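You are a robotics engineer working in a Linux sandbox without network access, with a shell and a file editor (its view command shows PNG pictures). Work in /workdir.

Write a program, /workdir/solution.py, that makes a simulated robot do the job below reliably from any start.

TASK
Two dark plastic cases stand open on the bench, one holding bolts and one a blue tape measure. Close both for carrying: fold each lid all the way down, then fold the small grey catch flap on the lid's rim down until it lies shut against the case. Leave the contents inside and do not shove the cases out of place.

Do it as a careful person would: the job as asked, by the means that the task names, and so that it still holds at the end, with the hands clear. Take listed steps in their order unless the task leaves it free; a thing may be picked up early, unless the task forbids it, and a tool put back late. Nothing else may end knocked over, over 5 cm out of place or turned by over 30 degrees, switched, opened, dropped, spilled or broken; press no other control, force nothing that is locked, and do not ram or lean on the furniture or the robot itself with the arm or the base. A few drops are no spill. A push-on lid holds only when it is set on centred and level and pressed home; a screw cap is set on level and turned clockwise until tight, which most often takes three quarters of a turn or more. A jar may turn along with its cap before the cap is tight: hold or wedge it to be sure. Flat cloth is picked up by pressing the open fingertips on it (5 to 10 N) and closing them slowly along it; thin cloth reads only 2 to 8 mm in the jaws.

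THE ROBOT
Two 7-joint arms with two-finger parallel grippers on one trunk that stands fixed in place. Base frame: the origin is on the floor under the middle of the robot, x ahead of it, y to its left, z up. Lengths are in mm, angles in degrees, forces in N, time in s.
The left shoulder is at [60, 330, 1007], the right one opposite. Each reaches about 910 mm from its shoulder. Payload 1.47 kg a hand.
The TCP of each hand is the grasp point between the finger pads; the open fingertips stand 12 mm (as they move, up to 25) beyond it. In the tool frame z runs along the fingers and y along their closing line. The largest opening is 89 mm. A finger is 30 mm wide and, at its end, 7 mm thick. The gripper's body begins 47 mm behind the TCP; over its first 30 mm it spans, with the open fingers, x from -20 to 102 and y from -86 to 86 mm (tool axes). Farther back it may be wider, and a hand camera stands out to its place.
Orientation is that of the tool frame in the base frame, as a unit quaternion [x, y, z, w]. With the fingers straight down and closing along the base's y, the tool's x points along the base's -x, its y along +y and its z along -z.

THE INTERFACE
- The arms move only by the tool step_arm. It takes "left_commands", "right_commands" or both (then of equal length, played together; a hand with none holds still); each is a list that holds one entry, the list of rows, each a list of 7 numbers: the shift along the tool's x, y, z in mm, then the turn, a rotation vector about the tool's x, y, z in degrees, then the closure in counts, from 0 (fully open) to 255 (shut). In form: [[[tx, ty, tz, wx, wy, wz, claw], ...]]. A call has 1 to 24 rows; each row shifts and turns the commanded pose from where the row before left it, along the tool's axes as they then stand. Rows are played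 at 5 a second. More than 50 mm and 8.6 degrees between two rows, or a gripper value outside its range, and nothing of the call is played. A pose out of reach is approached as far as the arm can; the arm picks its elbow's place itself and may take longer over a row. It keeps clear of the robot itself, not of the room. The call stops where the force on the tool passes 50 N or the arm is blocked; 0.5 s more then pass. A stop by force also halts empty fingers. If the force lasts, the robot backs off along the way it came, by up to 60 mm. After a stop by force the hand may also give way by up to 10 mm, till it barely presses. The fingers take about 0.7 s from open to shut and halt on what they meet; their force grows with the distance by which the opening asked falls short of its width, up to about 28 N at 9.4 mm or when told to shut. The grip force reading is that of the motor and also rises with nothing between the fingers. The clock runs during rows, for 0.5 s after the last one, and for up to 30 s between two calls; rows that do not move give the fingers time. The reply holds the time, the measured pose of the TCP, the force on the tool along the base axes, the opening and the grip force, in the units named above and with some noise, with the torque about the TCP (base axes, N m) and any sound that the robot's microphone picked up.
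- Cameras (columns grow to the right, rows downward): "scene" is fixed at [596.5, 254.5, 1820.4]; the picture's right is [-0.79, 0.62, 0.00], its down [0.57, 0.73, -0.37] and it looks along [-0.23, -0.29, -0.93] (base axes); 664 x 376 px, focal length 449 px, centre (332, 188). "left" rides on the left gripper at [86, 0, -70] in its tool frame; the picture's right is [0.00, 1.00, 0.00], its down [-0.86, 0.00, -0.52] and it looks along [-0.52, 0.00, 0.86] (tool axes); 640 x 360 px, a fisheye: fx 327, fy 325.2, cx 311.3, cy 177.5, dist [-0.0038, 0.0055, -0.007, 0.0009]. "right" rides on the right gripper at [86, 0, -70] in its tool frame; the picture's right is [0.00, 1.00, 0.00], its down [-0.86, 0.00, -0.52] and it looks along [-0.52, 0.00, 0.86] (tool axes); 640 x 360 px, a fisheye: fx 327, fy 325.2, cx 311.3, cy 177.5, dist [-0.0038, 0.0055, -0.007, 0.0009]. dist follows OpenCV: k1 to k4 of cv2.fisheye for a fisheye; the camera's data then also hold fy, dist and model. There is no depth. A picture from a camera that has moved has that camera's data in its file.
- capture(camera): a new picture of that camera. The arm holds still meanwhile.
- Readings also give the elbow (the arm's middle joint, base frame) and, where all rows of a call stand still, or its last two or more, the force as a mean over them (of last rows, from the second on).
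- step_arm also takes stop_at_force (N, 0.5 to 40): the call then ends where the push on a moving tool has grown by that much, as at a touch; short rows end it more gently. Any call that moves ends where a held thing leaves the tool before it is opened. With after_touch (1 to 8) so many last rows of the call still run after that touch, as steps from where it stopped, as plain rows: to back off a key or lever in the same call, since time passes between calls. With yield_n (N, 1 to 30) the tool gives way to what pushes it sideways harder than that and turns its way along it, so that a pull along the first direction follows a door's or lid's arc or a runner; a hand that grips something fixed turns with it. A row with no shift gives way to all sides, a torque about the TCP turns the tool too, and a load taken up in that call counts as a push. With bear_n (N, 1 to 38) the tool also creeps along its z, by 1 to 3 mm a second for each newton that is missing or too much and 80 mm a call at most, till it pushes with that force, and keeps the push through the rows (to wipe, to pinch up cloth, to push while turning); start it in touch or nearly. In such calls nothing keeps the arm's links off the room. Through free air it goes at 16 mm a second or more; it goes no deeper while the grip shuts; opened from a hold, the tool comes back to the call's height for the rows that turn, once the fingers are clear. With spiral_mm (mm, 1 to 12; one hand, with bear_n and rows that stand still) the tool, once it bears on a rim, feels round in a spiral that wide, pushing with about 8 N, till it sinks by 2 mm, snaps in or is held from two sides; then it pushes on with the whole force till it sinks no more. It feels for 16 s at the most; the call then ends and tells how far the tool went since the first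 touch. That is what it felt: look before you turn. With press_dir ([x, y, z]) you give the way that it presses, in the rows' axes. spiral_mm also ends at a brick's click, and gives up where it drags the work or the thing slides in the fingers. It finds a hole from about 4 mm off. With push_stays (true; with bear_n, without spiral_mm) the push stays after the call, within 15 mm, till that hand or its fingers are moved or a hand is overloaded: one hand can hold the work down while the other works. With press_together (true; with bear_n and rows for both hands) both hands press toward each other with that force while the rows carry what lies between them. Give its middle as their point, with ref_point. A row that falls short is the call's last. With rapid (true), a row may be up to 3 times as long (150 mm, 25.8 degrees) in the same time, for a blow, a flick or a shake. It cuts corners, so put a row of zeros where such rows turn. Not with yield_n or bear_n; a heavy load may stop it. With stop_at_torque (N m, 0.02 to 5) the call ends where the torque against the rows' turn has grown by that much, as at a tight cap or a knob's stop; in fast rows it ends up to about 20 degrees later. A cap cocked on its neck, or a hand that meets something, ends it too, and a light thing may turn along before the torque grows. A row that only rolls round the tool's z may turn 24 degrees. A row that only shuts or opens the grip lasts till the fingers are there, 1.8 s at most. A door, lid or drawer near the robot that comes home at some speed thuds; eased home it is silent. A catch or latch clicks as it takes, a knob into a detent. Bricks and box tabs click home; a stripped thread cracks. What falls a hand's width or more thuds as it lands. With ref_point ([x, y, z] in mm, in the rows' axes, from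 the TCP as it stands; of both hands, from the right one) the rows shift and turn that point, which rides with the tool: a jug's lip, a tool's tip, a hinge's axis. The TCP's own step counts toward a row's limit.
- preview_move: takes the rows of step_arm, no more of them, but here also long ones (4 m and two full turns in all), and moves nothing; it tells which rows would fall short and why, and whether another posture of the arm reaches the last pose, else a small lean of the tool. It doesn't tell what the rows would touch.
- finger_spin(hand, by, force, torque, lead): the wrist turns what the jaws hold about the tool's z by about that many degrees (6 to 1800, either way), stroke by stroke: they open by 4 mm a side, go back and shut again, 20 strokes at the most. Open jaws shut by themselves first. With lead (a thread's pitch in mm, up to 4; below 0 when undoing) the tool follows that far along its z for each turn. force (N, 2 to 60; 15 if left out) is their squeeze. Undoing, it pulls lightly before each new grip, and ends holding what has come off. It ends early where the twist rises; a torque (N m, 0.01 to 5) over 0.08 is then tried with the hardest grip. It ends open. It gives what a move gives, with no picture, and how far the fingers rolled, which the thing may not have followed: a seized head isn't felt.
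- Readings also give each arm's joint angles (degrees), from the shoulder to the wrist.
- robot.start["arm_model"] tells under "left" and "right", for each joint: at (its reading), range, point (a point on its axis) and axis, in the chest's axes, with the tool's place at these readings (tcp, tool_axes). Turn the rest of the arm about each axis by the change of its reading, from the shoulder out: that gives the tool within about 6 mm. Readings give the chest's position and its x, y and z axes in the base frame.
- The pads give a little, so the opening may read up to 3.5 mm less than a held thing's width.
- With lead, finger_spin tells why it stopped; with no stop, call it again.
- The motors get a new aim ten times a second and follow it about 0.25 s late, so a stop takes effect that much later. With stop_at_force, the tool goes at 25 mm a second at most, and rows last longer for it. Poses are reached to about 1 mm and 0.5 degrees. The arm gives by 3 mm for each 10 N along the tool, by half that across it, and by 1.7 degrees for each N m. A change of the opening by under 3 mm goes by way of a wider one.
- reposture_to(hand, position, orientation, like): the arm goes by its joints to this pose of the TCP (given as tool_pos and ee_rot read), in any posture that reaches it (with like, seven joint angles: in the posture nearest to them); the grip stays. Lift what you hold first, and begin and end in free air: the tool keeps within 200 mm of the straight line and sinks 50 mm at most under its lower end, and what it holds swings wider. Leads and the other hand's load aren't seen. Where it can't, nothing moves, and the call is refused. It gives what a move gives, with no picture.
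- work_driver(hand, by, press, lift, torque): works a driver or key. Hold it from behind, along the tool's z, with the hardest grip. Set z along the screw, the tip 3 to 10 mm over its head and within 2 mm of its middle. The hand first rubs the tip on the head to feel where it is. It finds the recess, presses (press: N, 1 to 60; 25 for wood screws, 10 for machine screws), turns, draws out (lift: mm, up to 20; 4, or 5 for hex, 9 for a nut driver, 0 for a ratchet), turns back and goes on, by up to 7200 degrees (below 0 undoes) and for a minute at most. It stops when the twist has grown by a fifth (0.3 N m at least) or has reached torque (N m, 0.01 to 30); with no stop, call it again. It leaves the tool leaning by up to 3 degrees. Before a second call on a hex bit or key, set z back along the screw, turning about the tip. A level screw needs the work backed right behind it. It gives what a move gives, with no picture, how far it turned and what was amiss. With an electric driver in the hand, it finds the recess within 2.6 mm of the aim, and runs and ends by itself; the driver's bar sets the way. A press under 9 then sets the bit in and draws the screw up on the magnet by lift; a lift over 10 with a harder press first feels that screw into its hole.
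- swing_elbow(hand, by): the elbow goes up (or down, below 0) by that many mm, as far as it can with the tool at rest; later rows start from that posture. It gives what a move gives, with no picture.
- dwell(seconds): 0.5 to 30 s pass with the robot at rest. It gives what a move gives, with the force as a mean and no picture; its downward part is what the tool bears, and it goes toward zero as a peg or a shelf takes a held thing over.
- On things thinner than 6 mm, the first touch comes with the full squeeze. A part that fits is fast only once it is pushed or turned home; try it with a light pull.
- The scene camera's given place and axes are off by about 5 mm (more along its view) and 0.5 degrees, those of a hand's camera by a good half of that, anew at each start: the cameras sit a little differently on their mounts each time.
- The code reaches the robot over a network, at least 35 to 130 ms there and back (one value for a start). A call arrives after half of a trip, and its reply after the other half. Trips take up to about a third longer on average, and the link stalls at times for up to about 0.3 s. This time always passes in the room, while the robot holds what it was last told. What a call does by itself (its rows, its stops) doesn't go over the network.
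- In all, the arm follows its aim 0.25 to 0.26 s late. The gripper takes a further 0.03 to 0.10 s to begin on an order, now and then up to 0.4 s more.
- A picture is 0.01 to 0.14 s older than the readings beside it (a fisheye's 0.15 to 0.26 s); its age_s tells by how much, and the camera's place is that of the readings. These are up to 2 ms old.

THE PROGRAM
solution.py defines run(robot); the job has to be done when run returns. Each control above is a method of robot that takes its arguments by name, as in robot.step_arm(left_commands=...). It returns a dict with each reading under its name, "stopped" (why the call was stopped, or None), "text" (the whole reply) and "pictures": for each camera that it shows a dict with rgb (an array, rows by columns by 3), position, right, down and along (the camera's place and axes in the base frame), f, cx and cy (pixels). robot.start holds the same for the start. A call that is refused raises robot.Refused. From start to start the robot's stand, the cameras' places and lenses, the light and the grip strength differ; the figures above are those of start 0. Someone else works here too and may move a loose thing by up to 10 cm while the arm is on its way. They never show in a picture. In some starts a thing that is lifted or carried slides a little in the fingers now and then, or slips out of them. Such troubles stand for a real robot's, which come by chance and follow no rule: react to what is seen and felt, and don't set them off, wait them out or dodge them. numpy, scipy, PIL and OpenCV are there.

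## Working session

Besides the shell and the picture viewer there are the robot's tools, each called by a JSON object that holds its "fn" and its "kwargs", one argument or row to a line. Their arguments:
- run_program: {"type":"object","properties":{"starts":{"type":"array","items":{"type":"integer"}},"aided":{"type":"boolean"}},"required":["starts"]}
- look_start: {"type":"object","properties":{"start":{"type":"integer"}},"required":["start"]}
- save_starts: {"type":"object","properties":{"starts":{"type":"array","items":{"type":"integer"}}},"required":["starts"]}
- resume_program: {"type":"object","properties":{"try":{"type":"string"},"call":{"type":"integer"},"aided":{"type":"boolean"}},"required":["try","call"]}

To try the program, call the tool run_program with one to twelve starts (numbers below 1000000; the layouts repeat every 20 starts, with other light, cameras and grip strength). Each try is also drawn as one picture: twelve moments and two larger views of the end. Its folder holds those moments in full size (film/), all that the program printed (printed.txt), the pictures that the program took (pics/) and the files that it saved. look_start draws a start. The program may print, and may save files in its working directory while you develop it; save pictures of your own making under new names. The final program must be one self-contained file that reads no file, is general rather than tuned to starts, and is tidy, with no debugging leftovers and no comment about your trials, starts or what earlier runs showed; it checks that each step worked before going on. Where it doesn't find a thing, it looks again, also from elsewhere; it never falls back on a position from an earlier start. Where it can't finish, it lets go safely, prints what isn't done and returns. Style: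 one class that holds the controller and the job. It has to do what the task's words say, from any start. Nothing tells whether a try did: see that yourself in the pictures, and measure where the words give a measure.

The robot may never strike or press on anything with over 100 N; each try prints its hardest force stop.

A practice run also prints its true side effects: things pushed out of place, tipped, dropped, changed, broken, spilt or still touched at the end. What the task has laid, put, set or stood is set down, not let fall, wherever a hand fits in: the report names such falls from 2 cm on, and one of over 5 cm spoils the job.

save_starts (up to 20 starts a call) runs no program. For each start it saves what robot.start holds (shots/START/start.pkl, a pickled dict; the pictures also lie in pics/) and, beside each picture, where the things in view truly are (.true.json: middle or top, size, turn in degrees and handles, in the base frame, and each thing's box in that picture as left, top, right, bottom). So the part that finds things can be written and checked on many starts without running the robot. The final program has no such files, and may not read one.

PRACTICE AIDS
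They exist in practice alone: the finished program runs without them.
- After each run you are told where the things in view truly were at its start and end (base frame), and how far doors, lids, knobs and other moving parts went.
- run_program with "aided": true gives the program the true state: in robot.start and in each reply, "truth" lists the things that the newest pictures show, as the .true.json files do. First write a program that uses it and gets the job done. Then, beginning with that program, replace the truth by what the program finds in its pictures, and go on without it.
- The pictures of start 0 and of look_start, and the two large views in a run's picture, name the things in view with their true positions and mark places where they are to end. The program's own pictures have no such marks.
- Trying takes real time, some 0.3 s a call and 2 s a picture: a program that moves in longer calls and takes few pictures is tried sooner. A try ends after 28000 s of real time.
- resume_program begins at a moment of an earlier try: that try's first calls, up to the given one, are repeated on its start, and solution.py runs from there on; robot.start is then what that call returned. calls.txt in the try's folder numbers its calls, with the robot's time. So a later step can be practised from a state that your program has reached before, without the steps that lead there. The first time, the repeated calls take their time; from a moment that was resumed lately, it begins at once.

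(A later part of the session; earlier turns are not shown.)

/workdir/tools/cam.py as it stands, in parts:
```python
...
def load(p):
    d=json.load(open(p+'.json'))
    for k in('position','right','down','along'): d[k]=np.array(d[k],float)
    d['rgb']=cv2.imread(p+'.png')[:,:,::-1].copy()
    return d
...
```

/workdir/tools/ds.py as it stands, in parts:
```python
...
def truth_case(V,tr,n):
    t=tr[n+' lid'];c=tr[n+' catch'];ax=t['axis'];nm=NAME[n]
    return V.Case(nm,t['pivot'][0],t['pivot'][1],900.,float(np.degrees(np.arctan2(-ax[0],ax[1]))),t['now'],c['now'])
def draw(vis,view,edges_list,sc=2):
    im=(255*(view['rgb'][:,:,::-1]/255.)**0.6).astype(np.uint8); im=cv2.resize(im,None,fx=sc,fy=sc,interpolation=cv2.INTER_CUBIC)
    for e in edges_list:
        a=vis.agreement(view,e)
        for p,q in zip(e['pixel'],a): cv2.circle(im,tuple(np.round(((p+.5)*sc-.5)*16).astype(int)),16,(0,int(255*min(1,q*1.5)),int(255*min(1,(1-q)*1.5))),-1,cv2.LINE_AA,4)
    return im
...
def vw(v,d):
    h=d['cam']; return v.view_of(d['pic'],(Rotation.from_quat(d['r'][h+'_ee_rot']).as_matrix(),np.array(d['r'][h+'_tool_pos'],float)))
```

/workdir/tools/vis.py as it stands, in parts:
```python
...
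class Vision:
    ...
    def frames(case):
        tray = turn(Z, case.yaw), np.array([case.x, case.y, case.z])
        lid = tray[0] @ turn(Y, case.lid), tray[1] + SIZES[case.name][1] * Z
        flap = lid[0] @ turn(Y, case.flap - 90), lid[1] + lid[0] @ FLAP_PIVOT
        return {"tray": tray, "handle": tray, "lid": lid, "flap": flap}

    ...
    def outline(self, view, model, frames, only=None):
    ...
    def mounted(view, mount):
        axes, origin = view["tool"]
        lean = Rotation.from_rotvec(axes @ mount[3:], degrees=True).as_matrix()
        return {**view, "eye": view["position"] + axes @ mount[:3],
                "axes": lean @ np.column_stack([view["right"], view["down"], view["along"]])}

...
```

```bash
cd /workdir && ls -la . tools viz runs | head -120 && cat tools/vis.py
```

```text
.:
total 40
drwxr-xr-x  8 agent agent 4096 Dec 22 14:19 .
drwxr-xr-x 22 root  root  4096 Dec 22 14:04 ..
drwxr-xr-x  2 agent agent 4096 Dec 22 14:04 pics
drwxr-xr-x 19 agent agent 4096 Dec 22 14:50 runs
drwxr-xr-x 22 agent agent 4096 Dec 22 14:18 shots
-rw-r--r--  1 agent agent 5958 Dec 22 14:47 solution.py
drwxr-xr-x  3 agent agent 4096 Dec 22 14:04 start0
drwxr-xr-x  2 agent agent 4096 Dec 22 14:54 tools
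drwxr-xr-x  2 agent agent 4096 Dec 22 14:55 viz

runs:
total 76
drwxr-xr-x 19 agent agent 4096 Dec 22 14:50 .
drwxr-xr-x  8 agent agent 4096 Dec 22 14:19 ..
drwxr-xr-x  4 agent agent 4096 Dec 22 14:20 002_start0
drwxr-xr-x  4 agent agent 4096 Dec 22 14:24 003_start0
drwxr-xr-x  4 agent agent 4096 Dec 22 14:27 004_start0
drwxr-xr-x  4 agent agent 4096 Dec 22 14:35 005_start0
drwxr-xr-x  4 agent agent 4096 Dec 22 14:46 006_start0
drwxr-xr-x  4 agent agent 4096 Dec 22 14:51 007_start1
drwxr-xr-x  4 agent agent 4096 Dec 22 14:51 007_start10
drwxr-xr-x  4 agent agent 4096 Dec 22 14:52 007_start11
drwxr-xr-x  4 agent agent 4096 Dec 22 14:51 007_start12
drwxr-xr-x  4 agent agent 4096 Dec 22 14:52 007_start2
drwxr-xr-x  4 agent agent 4096 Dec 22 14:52 007_start3
drwxr-xr-x  4 agent agent 4096 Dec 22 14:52 007_start4
drwxr-xr-x  4 agent agent 4096 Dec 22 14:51 007_start5
drwxr-xr-x  4 agent agent 4096 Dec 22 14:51 007_start6
drwxr-xr-x  4 agent agent 4096 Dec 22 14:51 007_start7
drwxr-xr-x  4 agent agent 4096 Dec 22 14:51 007_start8
drwxr-xr-x  4 agent agent 4096 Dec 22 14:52 007_start9

tools:
total 88
drwxr-xr-x 2 agent agent  4096 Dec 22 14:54 .
drwxr-xr-x 8 agent agent  4096 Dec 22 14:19 ..
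-rw-r--r-- 1 agent agent  2813 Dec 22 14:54 ba.py
-rw-r--r-- 1 agent agent  2792 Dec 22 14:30 base.py
-rw-r--r-- 1 agent agent  1442 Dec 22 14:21 cam.py
-rw-r--r-- 1 agent agent   935 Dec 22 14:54 ds.py
-rw-r--r-- 1 agent agent  1246 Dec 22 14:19 e1.py
-rw-r--r-- 1 agent agent   409 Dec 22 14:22 e2.py
-rw-r--r-- 1 agent agent  1483 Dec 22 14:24 e3.py
-rw-r--r-- 1 agent agent   886 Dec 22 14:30 e4.py
-rw-r--r-- 1 agent agent  1973 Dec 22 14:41 e5.py
-rw-r--r-- 1 agent agent  3166 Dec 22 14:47 e6.py
-rw-r--r-- 1 agent agent   622 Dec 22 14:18 mont.py
-rw-r--r-- 1 agent agent   687 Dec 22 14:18 summ.py
-rw-r--r-- 1 agent agent   899 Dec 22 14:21 t1.py
-rw-r--r-- 1 agent agent  1231 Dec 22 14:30 t2.py
-rw-r--r-- 1 agent agent   510 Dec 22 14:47 t3.py
-rw-r--r-- 1 agent agent   932 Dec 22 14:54 t4.py
-rw-r--r-- 1 agent agent 12943 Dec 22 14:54 vis.py

viz:
total 11064
drwxr-xr-x 2 agent agent    4096 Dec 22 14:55 .
drwxr-xr-x 8 agent agent    4096 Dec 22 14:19 ..
-rw-r--r-- 1 agent agent 3404463 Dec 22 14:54 a.png
-rw-r--r-- 1 agent agent 2053271 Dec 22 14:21 b.png
-rw-r--r-- 1 agent agent    3177 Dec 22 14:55 ba.pkl
-rw-r--r-- 1 agent agent 2731992 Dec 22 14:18 m_left.png
-rw-r--r-- 1 agent agent 3119299 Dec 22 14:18 m_scene.png
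from dataclasses import dataclass, replace

import cv2
import numpy as np
from scipy.spatial.transform import Rotation

X, Y, Z = np.eye(3)
BENCH = 900.0
DEPTH = 122.0
FLAP_PIVOT = np.array([-125.0, 0.0, 7.0])
SIZES = {"bolt case": (160.0, 30.0, 16.0), "tape measure case": (140.0, 53.0, 29.0)}
G = dict(hx=147.5, hy=35.0, hz=10.0, hr=3.5, rb=4.0, rt=5.0, rc=8.0, wall=2.5, l0=72.0, l1=94.0, lw=0.35, back=2.0, front=122.0,
         fx0=-20.0, fx1=2.0, fz0=2.5, fz1=5.0, lip=10.0, hook=-3.0, fw=11.0, tip=12.5, fo=44.4, ft=7.0, fh=15.0, dhA=0.0, dTA=0.0, dWA=0.0, dhB=0.0, dTB=0.0, dWB=0.0, hzA=12.0, hzB=18.0, l0A=72.0,l0B=72.0, l1A=94.0,l1B=94.0, fo2=44.4, lz=0.0)


def turn(axis, degrees):
    return Rotation.from_rotvec(axis * degrees, degrees=True).as_matrix()


@dataclass
class Case:
    name: str
    x: float
    y: float
    z: float
    yaw: float
    lid: float = 0.0
    flap: float = 90.0


class Vision:
    def __init__(self):
        self.models = {name: self.case_edges(*size) for name, size in SIZES.items()}
        self.fingers = self.finger_edges()

    @staticmethod
    def sample(lines):
        rows = []
        for part, a, b, n1, n2, radius, sign, drawn in lines:
            a, b = np.array(a, float), np.array(b, float)
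            length = np.linalg.norm(b - a)
            count = max(2, int(0.37 + length / (2.0 if part in ("flap", "hand") else 4.0)))
            for s in (np.arange(count) + 0.5) / count:
                rows.append((part, a + s * (b - a), (b - a) / length, n1, n2, radius, sign, drawn))
        keys = "part", "point", "tangent", "n1", "n2", "radius", "sign", "drawn"
        return {key: np.array(column) for key, column in zip(keys, zip(*rows))}

    @staticmethod
    def box_lines(part, low, high, sign, corner=0.0, under=0.0, over=0.0):
        lines = []
        for along in range(3):
            i, j = [k for k in range(3) if k != along]
            for si in (-1, 1):
                for sj in (-1, 1):
                    radius = corner if along == 2 else (under if sj < 0 else over)
                    a, b = np.array(low, float), np.array(high, float)
                    for k, s in ((i, si), (j, sj)):
                        a[k] = b[k] = low[k] + radius if s < 0 else high[k] - radius
                    a[along] += under if along == 2 else corner
                    b[along] -= over if along == 2 else corner
                    lines.append((part, a, b, si * np.eye(3)[i], sj * np.eye(3)[j], radius, sign, False))
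        return lines

    @staticmethod
    def panel_lines(part, x0, x1, half, z, face, sign, trim):
        lines = []
        for s, x in ((-1, x0), (1, x1)):
            lines.append((part, (x, trim - half, z), (x, half - trim, z), face, s * X, 0.0, sign, True))
            lines.append((part, (x0 + trim, s * half, z), (x1 - trim, s * half, z), face, s * Y, 0.0, sign, True))
        return lines

    def case_edges(self, width, tray, lid):
        g = {**G, **{k[:-1]: v for k, v in G.items() if k[-1] == ('A' if width > 150 else 'B')}}
        half = width / 2 + g['dW']; tray += g['dh']; lid += g['dT']
        F, B = -g['front'], -g['back']
        boxes = [("tray", (F, -half, 0), (B, half, tray)), ("lid", (F, -half, g["lz"]), (B, half, lid)),
                 ("flap", (g['fx0'], -g['fw'], g['fz0']), (g['fx1'], g['fw'], g['fz1'])),
                 ("flap", (g['fx0'], -g['fw'], g['hook']), (g['fx0'] + 2.5, g['fw'], g['lip']))]
        lines = self.box_lines(*boxes[0], 1, corner=g['rc'], under=g['rb'])
        lines += self.box_lines(*boxes[1], 0, corner=g['rc'], over=g['rt'])
        lines += self.box_lines(*boxes[2], 0) + self.box_lines(*boxes[3], 0)
        w = g['wall']
        lines += self.panel_lines("tray", F + w, B - w, half - w, tray, Z, 1, 8)
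        lines += self.panel_lines("lid", F + w, B - w, half - w, g["lz"], -Z, 1, 8)
        lines += self.panel_lines("lid", -g['l1'], -g['l0'], g['lw'] * width, lid, Z, -1, 1)
        hx, hy, hz, hr = g['hx'], g['hy'], g['hz'], g['hr']
        for s in (-1, 1):
            lines.append(("handle", (-hx, 8 - hy, hz), (-hx, hy - 8, hz), s * X, s * X, hr, 1, False))
            for y in (-hy, hy):
                lines.append(("handle", (8 - hx, y, hz), (-DEPTH - 3, y, hz), s * Y, s * Y, hr, 1, False))
        return {**self.sample(lines), "boxes": boxes}

    def finger_edges(self):
        g = G
        lines = []
        for y0, y1 in ((-g['fo'] - g['ft'], -g['fo']), (g['fo'], g['fo'] + g['ft'])):
            for line in self.box_lines("hand", (-g['fh'], y0, g['tip'] - 14), (g['fh'], y1, g['tip']), 1):
                if line[4][2] >= 0:
                    lines.append(line)
        return {**self.sample(lines), "boxes": []}

    @staticmethod
    def frames(case):
        tray = turn(Z, case.yaw), np.array([case.x, case.y, case.z])
        lid = tray[0] @ turn(Y, case.lid), tray[1] + SIZES[case.name][1] * Z
        flap = lid[0] @ turn(Y, case.flap - 90), lid[1] + lid[0] @ FLAP_PIVOT
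        return {"tray": tray, "handle": tray, "lid": lid, "flap": flap}

    @staticmethod
    def project(view, points):
        x, y, z = np.moveaxis((points - view["eye"]) @ view["axes"], -1, 0)
        r = np.hypot(x, y) + 1e-9
        t = np.arctan2(r, z)
        bent = t * np.polyval([*view["dist"][::-1], 1.0], t * t) / r
        return np.stack([view["cx"] + view["f"] * bent * x, view["cy"] + view["fy"] * bent * y], -1)

    @staticmethod
    def place(frames, parts, local, shift=1.0):
        world = np.zeros_like(local)
        for part, (axes, origin) in frames.items():
            world[parts == part] = local[parts == part] @ axes.T + shift * origin
        return world

    @staticmethod
    def hidden(eye, points, frame, low, high):
        axes, origin = frame
        start, end = (points - origin) @ axes, (eye - origin) @ axes
        a, b = (np.array([low, high])[:, None] - start) / (end - start + 1e-9)
        return np.maximum(np.minimum(a, b).max(1), 0) < np.minimum(np.maximum(a, b).min(1), 1)

    def outline(self, view, model, frames, only=None):
        parts = model["part"]
        point = self.place(frames, parts, model["point"])
        tangent, n1, n2 = (self.place(frames, parts, model[key], 0.0) for key in ("tangent", "n1", "n2"))
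        ray = point - view["eye"]
        ray /= np.linalg.norm(ray, axis=1, keepdims=True)
        out = np.cross(tangent, ray)
        spread = np.linalg.norm(out, axis=1)
        out /= spread[:, None] + 1e-9
        out *= np.sign((out * np.where(model["drawn"][:, None], n2, n1 + n2)).sum(1))[:, None]
        seen = np.where(model["drawn"], (ray * n1).sum(1) < -0.2, ((out * n1).sum(1) >= 0) & ((out * n2).sum(1) >= 0))
        seen &= spread > 0.2
        if only:
            seen &= np.isin(parts, only)
        point = point + model["radius"][:, None] * out
        for part, low, high in model["boxes"]:
            grow = -0.3 if part == "flap" else 0.3
            behind = self.hidden(view["eye"], point, frames[part], np.subtract(low, grow), np.add(high, grow))
            seen &= ~behind | ((parts == part) & (part != "flap"))
        if model["boxes"]:
            for s in (-1, 1):
                for y0, y1, z in ((42, 55, 15), (38, 90, -8)):
                    ys = sorted((s * y0, s * y1))
                    seen &= ~self.hidden(view["eye"], point, view["tool"], (-17, ys[0], -60), (17, ys[1], z))
        pixel = self.project(view, point)
        height, width = view["grey"].shape
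        seen &= (pixel > 4).all(1) & (pixel < (width - 5, height - 5)).all(1)
        point, pixel, parts = point[seen], pixel[seen], parts[seen]
        run = self.project(view, point + 0.1 * tangent[seen]) - pixel
        normal = run[:, ::-1] * (1, -1) / np.linalg.norm(run, axis=1, keepdims=True)
        normal *= np.sign((normal * (self.project(view, point + 0.1 * out[seen]) - pixel)).sum(1))[:, None]
        local = np.zeros_like(point)
        for part, (axes, origin) in frames.items():
            local[parts == part] = (point[parts == part] - origin) @ axes
        return dict(part=parts, local=local, pixel=pixel, normal=normal, sign=model["sign"][seen], index=np.flatnonzero(seen))

    @staticmethod
    def match(view, edges, reach):
        """Offset of the likeliest picture edge along each normal, and how clear it is (0 to 1)."""
        if not len(edges["pixel"]):
            return np.zeros(0), np.zeros(0)
        steps = np.arange(-reach - 1, reach + 1.01, 0.5)
        normal = edges["normal"][:, None]
        spots = (edges["pixel"][:, None] + steps[:, None] * normal).astype(np.float32)
        slope = cv2.remap(view["slope"], spots, None, cv2.INTER_CUBIC, borderMode=cv2.BORDER_REPLICATE)
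        level = cv2.remap(view["level"], spots, None, cv2.INTER_LINEAR, borderMode=cv2.BORDER_REPLICATE)
        across = (slope * normal).sum(2)
        aligned = np.abs(across) > 0.85 * np.linalg.norm(slope, axis=2)
        across = np.where(edges["sign"][:, None] == 0, np.abs(across), edges["sign"][:, None] * across)
        before, here, after = across[:, :-2], across[:, 1:-1], across[:, 2:]
        peak = (here > before) & (here >= after) & (here > 0) & aligned[:, 1:-1]
        contrast = np.where(peak, here / level[:, 1:-1], 0.0)
        clear = contrast ** 2 / (contrast ** 2 + 0.025 ** 2)
        offset = steps[1:-1] + 0.25 * (after - before) / np.where(peak, 2 * here - before - after, np.inf)
        best = np.arange(len(clear)), np.argmax(clear * np.exp(-(offset / reach) ** 2), 1)
        return offset[best], clear[best]

    def agreement(self, view, edges, slack=1.2):
        offset, clear = self.match(view, edges, 2 * slack)
        return clear * np.exp(-0.5 * (offset / slack) ** 2)

    def solve(self, view, model, setup, values, spread, reaches, only=None):
        """Robust fit of values; setup(values) gives the view and the parts' frames."""
        first = values = np.array(values, float)
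        for reach in reaches:
            seen, frames = setup(values)
            edges = self.outline(seen, model, frames, only)
            if len(edges["pixel"]) < 10:
                break
            offset, clear = self.match(view, edges, reach)
            slopes = []
            for step in 0.01 * np.eye(len(values)):
                seen, frames = setup(values + step)
                moved = self.project(seen, self.place(frames, edges["part"], edges["local"])) - edges["pixel"]
                slopes.append((moved * edges["normal"]).sum(1) / 0.01)
            slopes, change = np.array(slopes), np.zeros(len(values))
            prior = 1.0 / np.square(spread)
            for scale in np.geomspace(reach, max(0.6, reach / 5), 5):
                weight = clear / (1 + ((offset - change @ slopes) / scale) ** 2) ** 2
                change = np.linalg.solve((slopes * weight) @ slopes.T + np.diag(prior),
                                         (slopes * weight) @ offset + prior * (first - values))
            values = values + change
        return values

    @staticmethod
    def mounted(view, mount):
        axes, origin = view["tool"]
        lean = Rotation.from_rotvec(axes @ mount[3:], degrees=True).as_matrix()
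        return {**view, "eye": view["position"] + axes @ mount[:3],
                "axes": lean @ np.column_stack([view["right"], view["down"], view["along"]])}

    def view_of(self, picture, tool):
        grey = np.asarray(picture["rgb"], np.float32).mean(2)
        soft = cv2.GaussianBlur(grey, (0, 0), 0.9)
        view = {**picture, "grey": grey, "slope": np.dstack(np.gradient(soft)[::-1]), "level": cv2.GaussianBlur(grey, (0, 0), 2) + 8,
                "tool": tool}
        return self.mounted(view, np.zeros(6))

    def calibrate(self, view):
        def setup(mount):
            return self.mounted(view, mount), {"hand": view["tool"]}
        def quality(mount, slack):
            seen, frames = setup(mount)
            return self.agreement(view, self.outline(seen, self.fingers, frames), slack).mean()
        grid = [np.array([x, y, z, 0, 0, 0.0]) for x in range(-8, 9, 2) for y in range(-6, 7, 2) for z in range(-8, 9, 2)]
        grid.sort(key=lambda mount: -quality(mount, 2.5))
        fits = [self.solve(view, self.fingers, setup, mount, [3, 3, 3, 0.1, 0.1, 0.3], (6, 4, 3, 2)) for mount in grid[:5]]
        mount = max(fits, key=lambda mount: quality(mount, 1.2))
        return mount, quality(mount, 1.2)

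    def refine(self, view, case, spreads, reaches, only=None):
        def changed(values):
            return replace(case, **dict(zip(spreads, values)))
        return changed(self.solve(view, self.models[case.name], lambda values: (view, self.frames(changed(values))),
                                  [getattr(case, key) for key in spreads], list(spreads.values()), reaches, only))

    def support(self, view, case, only=None, slack=1.2):
        return self.agreement(view, self.outline(view, self.models[case.name], self.frames(case), only), slack)
```

```bash
cd /workdir && cat tools/base.py && cat tools/e6.py && cat tools/ds.py && cat tools/ba.py
```

```text
import numpy as np, pickle
from scipy.spatial.transform import Rotation as Rot

LOG = open('log.txt','w')
DOWN = np.diag([-1.0, 1.0, -1.0])

def ori(pitch=0.0, yaw=0.0, roll=0.0):
    """pitch>0: fingers point forward"""
    return (Rot.from_euler('z', yaw, degrees=True) * Rot.from_euler('y', -pitch, degrees=True)).as_matrix() @ DOWN @ Rot.from_euler('z', roll, degrees=True).as_matrix()

class B:
    def __init__(s, robot):
        s.robot = robot; s.r = robot.start
        s.claw = {h: (0 if s.r[h+'_width'] > 80 else int(round(255*(1-s.r[h+'_width']/89.0)))) for h in ('left','right')}
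        s.log=[]
    def pose(s, h):
        return np.array(s.r[h+'_tool_pos'], float), Rot.from_quat(s.r[h+'_ee_rot']).as_matrix()
    def rows(s, h, path, step=35.0, turn=7.0):
        p, R = s.pose(h); rows = []
        for q, Q in path:
            q = np.array(q, float)
            rv = Rot.from_matrix(R.T @ Q).as_rotvec(degrees=True)
            n = max(1, int(np.ceil(max(np.linalg.norm(q-p)/step, np.linalg.norm(rv)/turn))))
            d = (q-p)/n
            for i in range(n):
                rows.append([*map(float,R.T@d), *map(float,rv/n), s.claw[h]])
                R = R @ Rot.from_rotvec(rv/n, degrees=True).as_matrix()
            p = q
        return rows
    def go(s, h, path, step=35.0, turn=7.0, claw=None, still=0, **kw):
        if claw is not None: s.claw[h] = claw
        rows = s.rows(h, path, step, turn) + [[0,0,0,0,0,0,s.claw[h]]]*still
        for i in range(0, len(rows), 24):
            s.r = s.robot.step_arm(**{h+'_commands': [rows[i:i+24]]}, **kw)
            if s.r['stopped']: break
        s.show(h, path[-1][0] if path else None)
        return s.r
    def show(s,h,aim=None):
        r=s.r
        extra=[l for l in r['text'].split('\n') if not l.startswith(('left_','right_','chest','clock','left joints','right joints'))]
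        tr=''
        for t in r.get('truth',[]) or []:
            if 'now' in t and t['name'].startswith('cable' if h=='left' else 'sensor'): tr+=f" {t['name'].split()[-1]}={t['now']}@{[int(v) for v in t['pivot']]}"
        print(f"t={r['clock']} {h} aim={None if aim is None else np.round(aim,1)} p={r[h+'_tool_pos']} F={r[h+'_ft_force']} w={r[h+'_width']} {(r['stopped'] or '')[:24]} {[e for e in extra if not e.startswith('stopped')] or ''}{tr}", file=LOG, flush=True)
    def cap(s, c):
        r = s.robot.capture(camera=c)
        s.r = {**s.r, **r}
        return r['pictures'][c]
def tipz(claw): return float(np.interp(claw,[0,80,160,255],[12.5,21.2,24.8,24.3]))
def at(corner,pit,claw,side=15):
    R=ori(pit); return (np.array(corner,float)-R@np.array([side,0,tipz(claw)]),R)
def lidpt(H,a,u,v):
    a=np.radians(a); return np.array(H,float)+u*np.array([-np.cos(a),0,np.sin(a)])+v*np.array([np.sin(a),0,np.cos(a)])
def claw_of(w): return int(round(255*(1-w/88.8)))
def tipw(w): return float(np.interp(w,[0,33,61,75,89],[24.3,24.8,21.2,17.6,12.5]))
def run(robot):
    b=B(robot); data=[]; known={}
    def note(r,tag):
        for t in r.get('truth') or []:
            if 'pivot' in t:
                k=known.get(t['name'])
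                if k and 'lid' in t['name'] and np.linalg.norm(np.subtract(k['pivot'],t['pivot']))>4: print('MOVED',t['name'],k['pivot'],t['pivot'],t['axis'],tag)
                known[t['name']]=t
    def cap(h,tag):
        p=b.cap(h); note(b.r,tag)
        data.append(dict(tag=tag,cam=h,pic={k:v for k,v in p.items()},truth=dict(known),r={k:v for k,v in b.r.items() if k not in('pictures','truth','text')}))
    note(b.r,'start')
    for h in('left','right'):
        data.append(dict(tag='start',cam=h,pic=b.r['pictures'][h],truth=dict(known),r={k:v for k,v in b.r.items() if k not in('pictures','truth','text')}))
    b.go('right',[((330,-280,1250),ori(0))])
    for h,name in(('left','cable case'),('right','sensor case')):
        sg=1 if h=='left' else -1
        def frame():
            t=known[name+' lid']; ax=t['axis']; yaw=np.degrees(np.arctan2(-ax[0],ax[1]))
            return np.array(t['pivot'],float),yaw,Rot.from_euler('z',yaw,degrees=True).as_matrix()
        def tool(P,th):
            H,yaw,Rz=frame(); return H+Rz@P, ori(th,yaw,-90*sg)
        def dn(th):
            t=np.radians(th); return np.array([np.sin(t),0,-np.cos(t)]),np.array([-np.cos(t),0,-np.sin(t)])
        def fork(a,th,w,L,gap=0):
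            d,n=dn(th); return tool(lidpt((0,0,0),a,145,4)+(L-tipw(w))*d+(gap-w/2)*n,th)
        def tipat(x,z,th=8):
            d,n=dn(th); return tool(np.array([-125+x,0,7+z])+7*n-24.3*d,th)
        H=frame()[0]
        b.go(h,[((420,H[1],1190),ori(0))],still=1); cap(h,name+' front')
        w=28
        b.go(h,[fork(74,25,w,-40,7)],claw=0,still=1); cap(h,name+' hover open')
        b.go(h,[fork(74,25,w,-35,7)],claw=claw_of(w),still=2); cap(h,name+' hover')
        b.go(h,[fork(74,25,w,13,7)],step=5,stop_at_force=4)
        b.go(h,[fork(a,max(25,90-a-4),w,13,3) for a in (70,66,62,58,55)],step=3)
        w=58
        b.go(h,[fork(50,36,w,14)],claw=claw_of(w),step=3)
        b.go(h,[fork(a,np.interp(a,[0,50],[52,36]),w,13) for a in (44,36,28,20,12,5)],step=6,turn=2)
        st=[0.4,0.7,1.0][int(abs(robot.start['left_tool_pos'][0])*10)%3]
        b.go(h,[fork(-1.5,52,w,13)],step=st,stop_at_force=5)
        print('step',st,file=LOG)
        p,R=b.pose(h); Rz=frame()[2]
        b.go(h,[(p+Rz@[-25,0,0],R),(p+Rz@[-35,0,50],R)],step=12)
        b.go(h,[tipat(-11,50)],claw=0,still=1); cap(h,name+' shut open')
        b.go(h,[tipat(-11,45)],claw=255,still=2); cap(h,name+' shut')
        b.go(h,[tipat(-10,14)],step=10)
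        b.go(h,[tipat(-10,-17)],step=2,stop_at_force=6)
        for x in (-9,-8,-7,-6):
            if 'click' in b.r['text']: break
            b.go(h,[tipat(x,-17)],step=2,stop_at_force=6)
        b.go(h,[tipat(-18,-12),tipat(-11,45)],step=10,still=1); cap(h,name+' done')
        b.go(h,[((330,sg*280,1250),ori(0))],claw=0,still=1); cap(h,name+' park')
    pickle.dump(data,open('data.pkl','wb'))
import sys,glob,pickle,numpy as np,cv2
sys.path.insert(0,'tools')
NAME={'cable case':'bolt case','sensor case':'tape measure case'}
def truth_case(V,tr,n):
    t=tr[n+' lid'];c=tr[n+' catch'];ax=t['axis'];nm=NAME[n]
    return V.Case(nm,t['pivot'][0],t['pivot'][1],900.,float(np.degrees(np.arctan2(-ax[0],ax[1]))),t['now'],c['now'])
def draw(vis,view,edges_list,sc=2):
    im=(255*(view['rgb'][:,:,::-1]/255.)**0.6).astype(np.uint8); im=cv2.resize(im,None,fx=sc,fy=sc,interpolation=cv2.INTER_CUBIC)
    for e in edges_list:
        a=vis.agreement(view,e)
        for p,q in zip(e['pixel'],a): cv2.circle(im,tuple(np.round(((p+.5)*sc-.5)*16).astype(int)),16,(0,int(255*min(1,q*1.5)),int(255*min(1,(1-q)*1.5))),-1,cv2.LINE_AA,4)
    return im
from scipy.spatial.transform import Rotation
def vw(v,d):
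    h=d['cam']; return v.view_of(d['pic'],(Rotation.from_quat(d['r'][h+'_ee_rot']).as_matrix(),np.array(d['r'][h+'_tool_pos'],float)))
from ds import *
import vis as V, json
from dataclasses import replace
np.set_printoptions(precision=2,suppress=True,linewidth=200)
v=V.Vision()
keys=[k for k in V.G if k not in('hz','l0','l1','fo2','fh')]
items=[];mounts={};slides=[]
for s in range(1,13):
    D=pickle.load(open(f'runs/007_start{s}/data.pkl','rb'))
    for d in D:
        h=d['cam'];w=vw(v,d); w.pop('rgb')
        if d['tag'].endswith('front'): mounts[s,h]=v.calibrate(w)[0]
        n='cable case' if h=='left' else 'sensor case'
        if d['tag'].endswith('park'): continue
        op=d['r'][h+'_width']>85
        items.append(dict(k=(s,h),w=w,c=truth_case(V,d['truth'],n),open=op,tag=d['tag']))
mk=list(mounts)
def pix(view,model,frames,idx,out):
    return v.project(view,v.place(frames,model['part'][idx],model['point'][idx])+model['radius'][idx,None]*out)
def outs(view,model,frames,e):
    idx=e['index'];p=v.place(frames,model['part'][idx],model['point'][idx]);q=v.place(frames,e['part'],e['local'])
    return (q-p)/np.maximum(model['radius'][idx,None],1e-6)
G0=dict(V.G)
for it,reach in enumerate((10,8,8,6,5,4,3,3,2,2)):
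    v=V.Vision(); vs=[]
    for k in keys:
        V.G[k]+=.002; vs.append(V.Vision()); V.G[k]-=.002
    n=len(keys)+6*len(mk); A=np.zeros((n,n));b=np.zeros(n);sup=[]
    for I in items:
        m=mounts[I['k']];w=v.mounted(I['w'],m);j=len(keys)+6*mk.index(I['k'])
        for which in (['case','hand'] if I['open'] else ['case']):
            get=(lambda u:u.models[I['c'].name]) if which=='case' else (lambda u:u.fingers)
            fr=v.frames(I['c']) if which=='case' else {'hand':w['tool']}
            e=v.outline(w,get(v),fr);o=outs(w,get(v),fr,e);off,cl=v.match(w,e,reach)
            J=[]
            for u in vs:
                J.append(((pix(w,get(u),fr,e['index'],o)-e['pixel'])*e['normal']).sum(1)/.002 if len(get(u)['part'])==len(get(v)['part']) else 0*off)
            for st in .002*np.eye(6): J.append(((pix(v.mounted(I['w'],m+st),get(v),fr,e['index'],o)-e['pixel'])*e['normal']).sum(1)/.002)
            J=np.array(J);wt=cl/(1+(off/(reach/2.))**2)**2
            ix=np.r_[np.arange(len(keys)),j+np.arange(6)]
            A[np.ix_(ix,ix)]+=(J*wt)@J.T;b[ix]+=(J*wt)@off
            sup.append(v.agreement(w,e).mean())
    pr=np.r_[np.ones(len(keys))*.3,np.tile([.1,.1,.1,10,10,10],len(mk))]
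    cur=np.r_[[V.G[k]-G0[k] for k in keys],np.concatenate([mounts[k] for k in mk])]
    dx=np.linalg.solve(A+np.diag(pr),b-pr*cur)
    for i,k in enumerate(keys): V.G[k]+=dx[i]
    for i,k in enumerate(mk): mounts[k]=mounts[k]+dx[len(keys)+6*i:][:6]
    print(it,round(np.mean(sup),3),flush=True)
print({k:round(float(x),2) for k,x in V.G.items()})
M=np.array(list(mounts.values()));print('mount mean',M.mean(0),'sd',M.std(0),'max',np.abs(M).max(0))
pickle.dump((V.G,mounts),open('viz/ba.pkl','wb'))
```

```bash
cd /workdir && cat tools/t4.py && cat > tools/t5.py <<'EOF'
from ds import *
import vis as V
D=pickle.load(open(f'runs/007_start1/data.pkl','rb'))
print([ (d['tag'],d['cam']) for d in D])
print(D[0]['pic'].keys(), D[0]['r'].keys())
ims=[d['pic']['rgb'][:,:,::-1] for d in D]
sel=[0,2,3,5,7,1,9,10,12,14,8,15]
rows=[np.hstack([ims[i] for i in sel[k:k+3]]) for k in range(0,12,3)]
cv2.imwrite('viz/a.png',np.vstack(rows))
EOF
python tools/t5.py; nproc; python -c "import cv2,scipy,numpy;print(cv2.__version__,scipy.__version__,numpy.__version__)"
```

```text
from ds import *
import vis as V
np.set_printoptions(precision=2,suppress=True,linewidth=200)
v=V.Vision()
for s in (1,2,3,4):
    D=pickle.load(open(f'runs/007_start{s}/data.pkl','rb'))
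    for h in('left','right'):
        for d in D:
            if d['cam']==h and d['r'][h+'_width']>85:
                w=v.view_of(d['pic']); m,q=v.calibrate(w)
                if s<3: print(s,h,d['tag'][:22].ljust(22),m,round(q,2), w['tool'][1]-d['r'][h+'_tool_pos'])
ims=[]
D=pickle.load(open(f'runs/007_start2/data.pkl','rb'))
for d in D:
    if d['tag'].endswith(('hover open','shut open','front')):
        w=v.view_of(d['pic']); m,q=v.calibrate(w); w=v.mounted(w,m)
        c=truth_case(V,d['truth'],' '.join(d['tag'].split()[:2]))
        ims.append(draw(v,w,[v.outline(w,v.fingers,{'hand':w['tool']}),v.outline(w,v.models[c.name],v.frames(c))],2)[:,250:1030])
cv2.imwrite('viz/a.png',np.vstack([np.hstack(ims[:3]),np.hstack(ims[3:])]))
[('start', 'left'), ('start', 'right'), ('cable case front', 'left'), ('cable case hover open', 'left'), ('cable case hover', 'left'), ('cable case shut open', 'left'), ('cable case shut', 'left'), ('cable case done', 'left'), ('cable case park', 'left'), ('sensor case front', 'right'), ('sensor case hover open', 'right'), ('sensor case hover', 'right'), ('sensor case shut open', 'right'), ('sensor case shut', 'right'), ('sensor case done', 'right'), ('sensor case park', 'right')]
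dict_keys(['position', 'right', 'down', 'along', 'f', 'cx', 'cy', 'fy', 'dist', 'model', 'age_s', 'rgb']) dict_keys(['stopped', 'clock', 'left_tool_pos', 'left_ee_rot', 'left_ft_force', 'left_torque', 'left_width', 'left_finger_force', 'left_joint angles', 'left_elbow', 'right_tool_pos', 'right_ee_rot', 'right_ft_force', 'right_torque', 'right_width', 'right_finger_force', 'right_joint angles', 'right_elbow', 'chest position', 'chest axes', 'arm_model'])
2
4.12.0 1.16.1 2.3.5
```

View /workdir/viz/a.png

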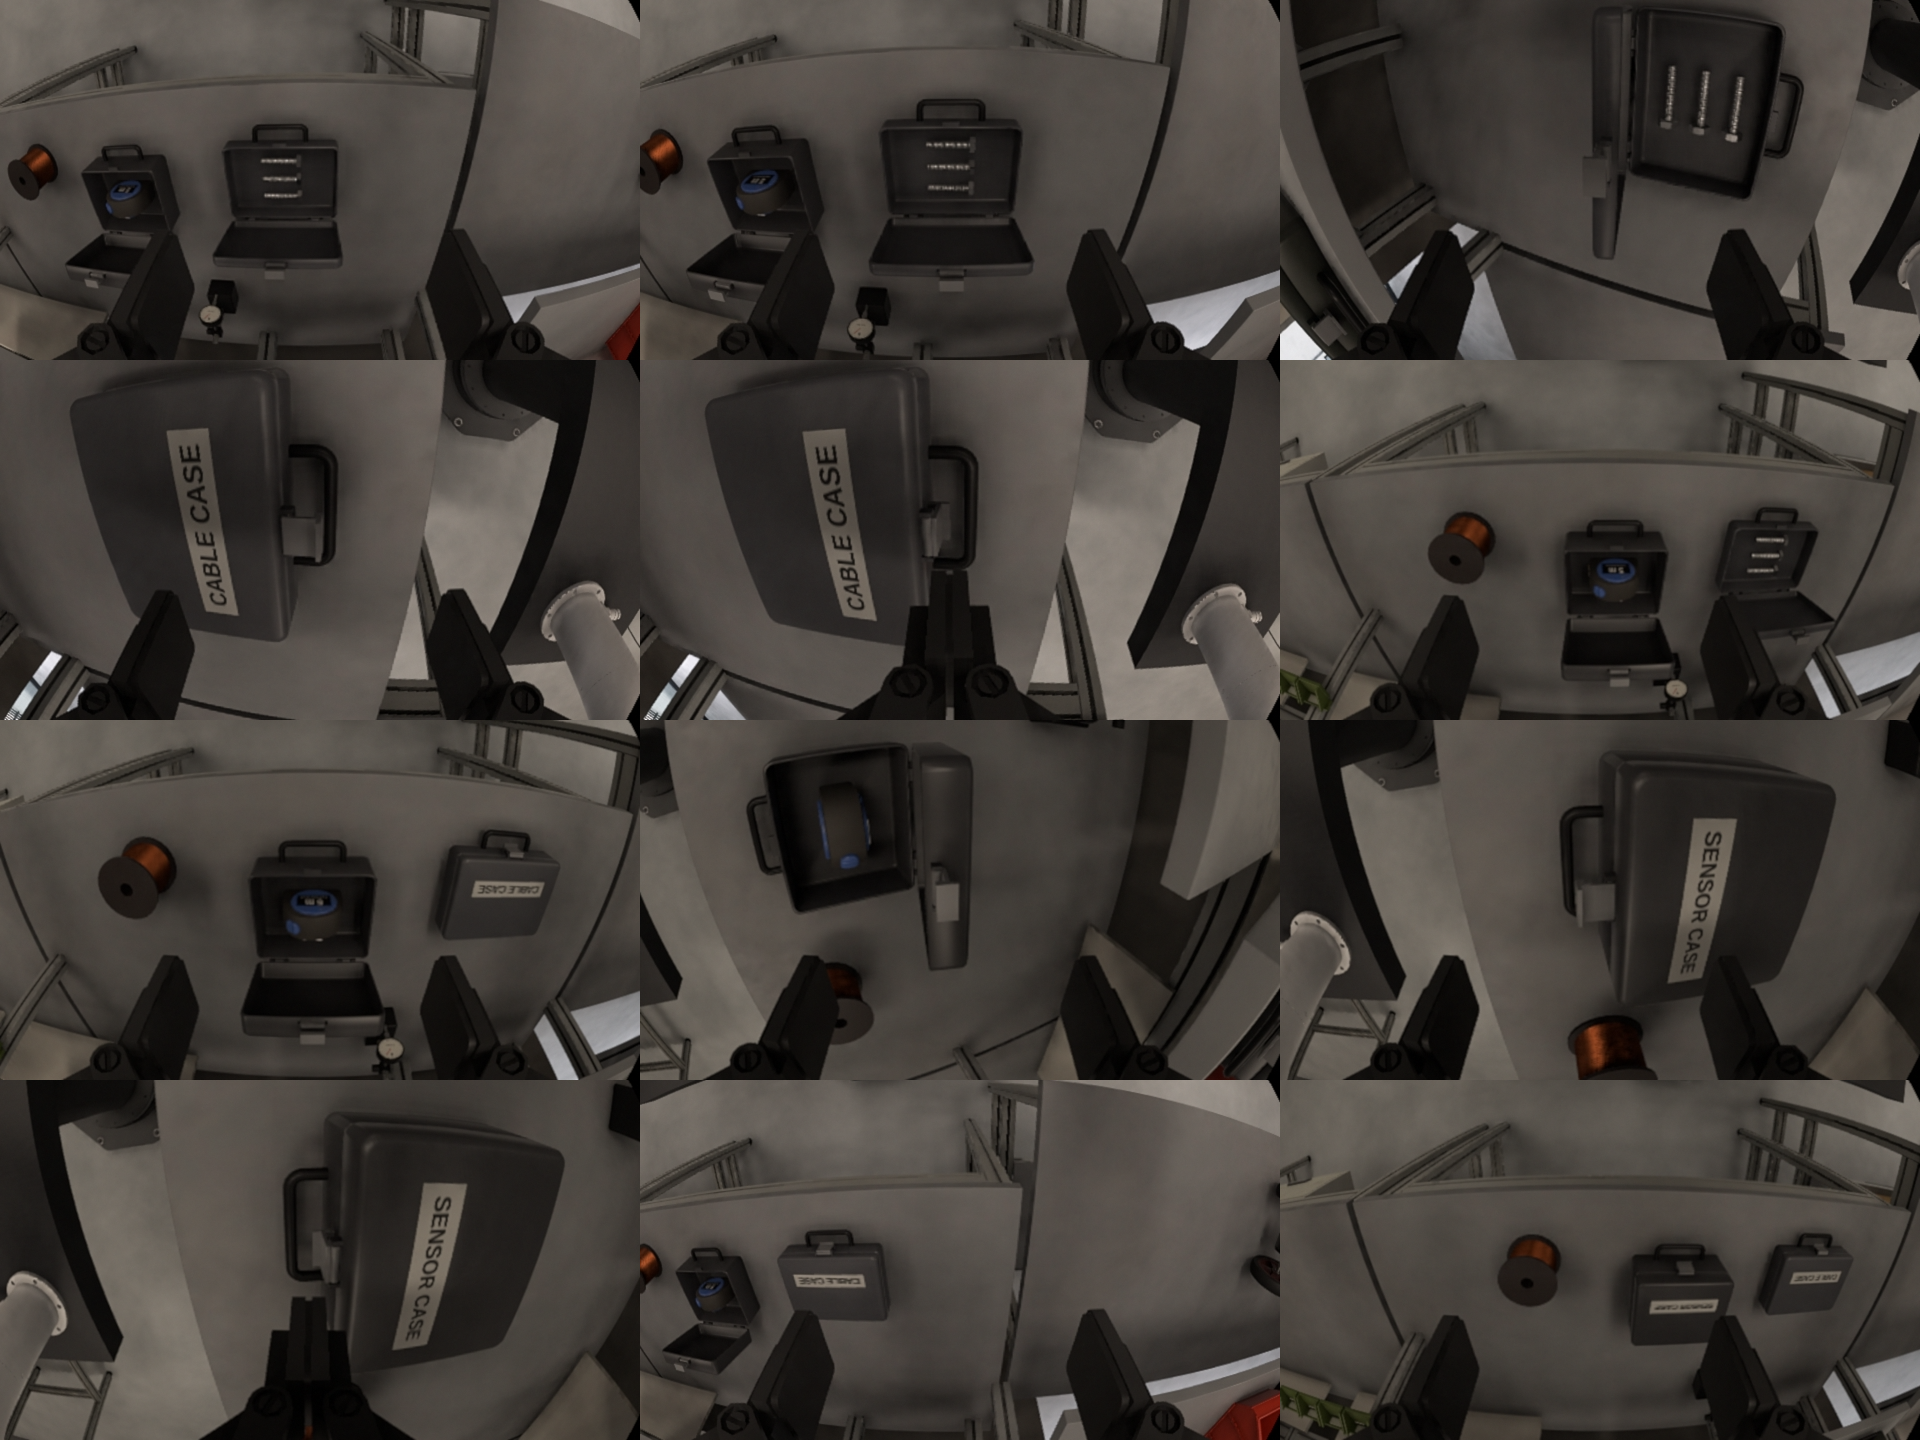

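```bash
cd /workdir && python - <<'EOF'
import re
s=open('tools/vis.py').read()
a=s.index('G = dict('); b=s.index('\n\n\ndef turn')
s=s[:a]+'''G = dict(hx=144.4, hy=35.3, hr=3.7, rb=1.0, rt=5.6, rc=6.7, wall=2.5, lw=0.35, back=1.0, front=121.2,
         fx0=-20.9, fx1=1.9, fz0=3.0, fz1=5.25, lip=8.2, hook=-2.9, fw=10.6, tip=11.8, fo=44.6, ft=7.3, fh=15.0, dhA=0.0, dTA=-0.8, dWA=0.0, dhB=0.0, dTB=-1.0, dWB=0.0, hzA=10.0, hzB=18.4, l0A=70.0,l0B=70.0, l1A=92.5,l1B=92.5, lz=0.0)'''+s[b:]
open('tools/vis.py','w').write(s)
s=open('tools/ba.py').read()
s=s.replace("('hz','l0','l1','fo2','fh')","('fh','dhA','dhB','wall','lz')").replace("(10,8,8,6,5,4,3,3,2,2)","(6,5,4,3,3,2,2)")
open('tools/ba.py','w').write(s)
EOF
time python tools/ba.py
cat > tools/t6.py <<'EOF'
from ds import *
import vis as V
G,mounts=pickle.load(open('viz/ba.pkl','rb')); V.G.update(G)
v=V.Vision(); s=int(sys.argv[1])
ims=[]
D=pickle.load(open(f'runs/007_start{s}/data.pkl','rb'))
for d in D:
    if d['tag'].endswith(('hover open','shut open','front')):
        w=v.mounted(vw(v,d),mounts[s,d['cam']])
        c=truth_case(V,d['truth'],' '.join(d['tag'].split()[:2]))
        ims.append(draw(v,w,[v.outline(w,v.fingers,{'hand':w['tool']}),v.outline(w,v.models[c.name],v.frames(c))],2)[:,250:1030])
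cv2.imwrite('viz/a.png',np.vstack([np.hstack(ims[:3]),np.hstack(ims[3:])]))
EOF
python tools/t6.py 2
```

```text
0 0.484
1 0.561
2 0.584
3 0.597
4 0.606
5 0.611
6 0.61
{'hx': 144.38, 'hy': 35.16, 'hr': 3.74, 'rb': 5.79, 'rt': 6.39, 'rc': 10.22, 'wall': 2.5, 'lw': 0.35, 'back': 0.66, 'front': 122.56, 'fx0': -20.95, 'fx1': 1.65, 'fz0': 3.36, 'fz1': 5.03, 'lip': 8.05, 'hook': -3.12, 'fw': 10.52, 'tip': 10.72, 'fo': 44.7, 'ft': 7.45, 'fh': 15.0, 'dhA': 0.0, 'dTA': -1.06, 'dWA': 0.04, 'dhB': 0.0, 'dTB': -2.02, 'dWB': 0.16, 'hzA': 9.79, 'hzB': 18.53, 'l0A': 70.74, 'l0B': 70.53, 'l1A': 93.0, 'l1B': 92.82, 'lz': 0.0}
mount mean [-0.24 -0.6  -0.61 -0.07  0.03 -0.09] sd [1.8  1.92 2.14 0.18 0.2  0.21] max [3.76 5.33 5.28 0.39 0.49 0.57]
real	0m23.033s
user	0m35.167s
sys	0m0.519s
```

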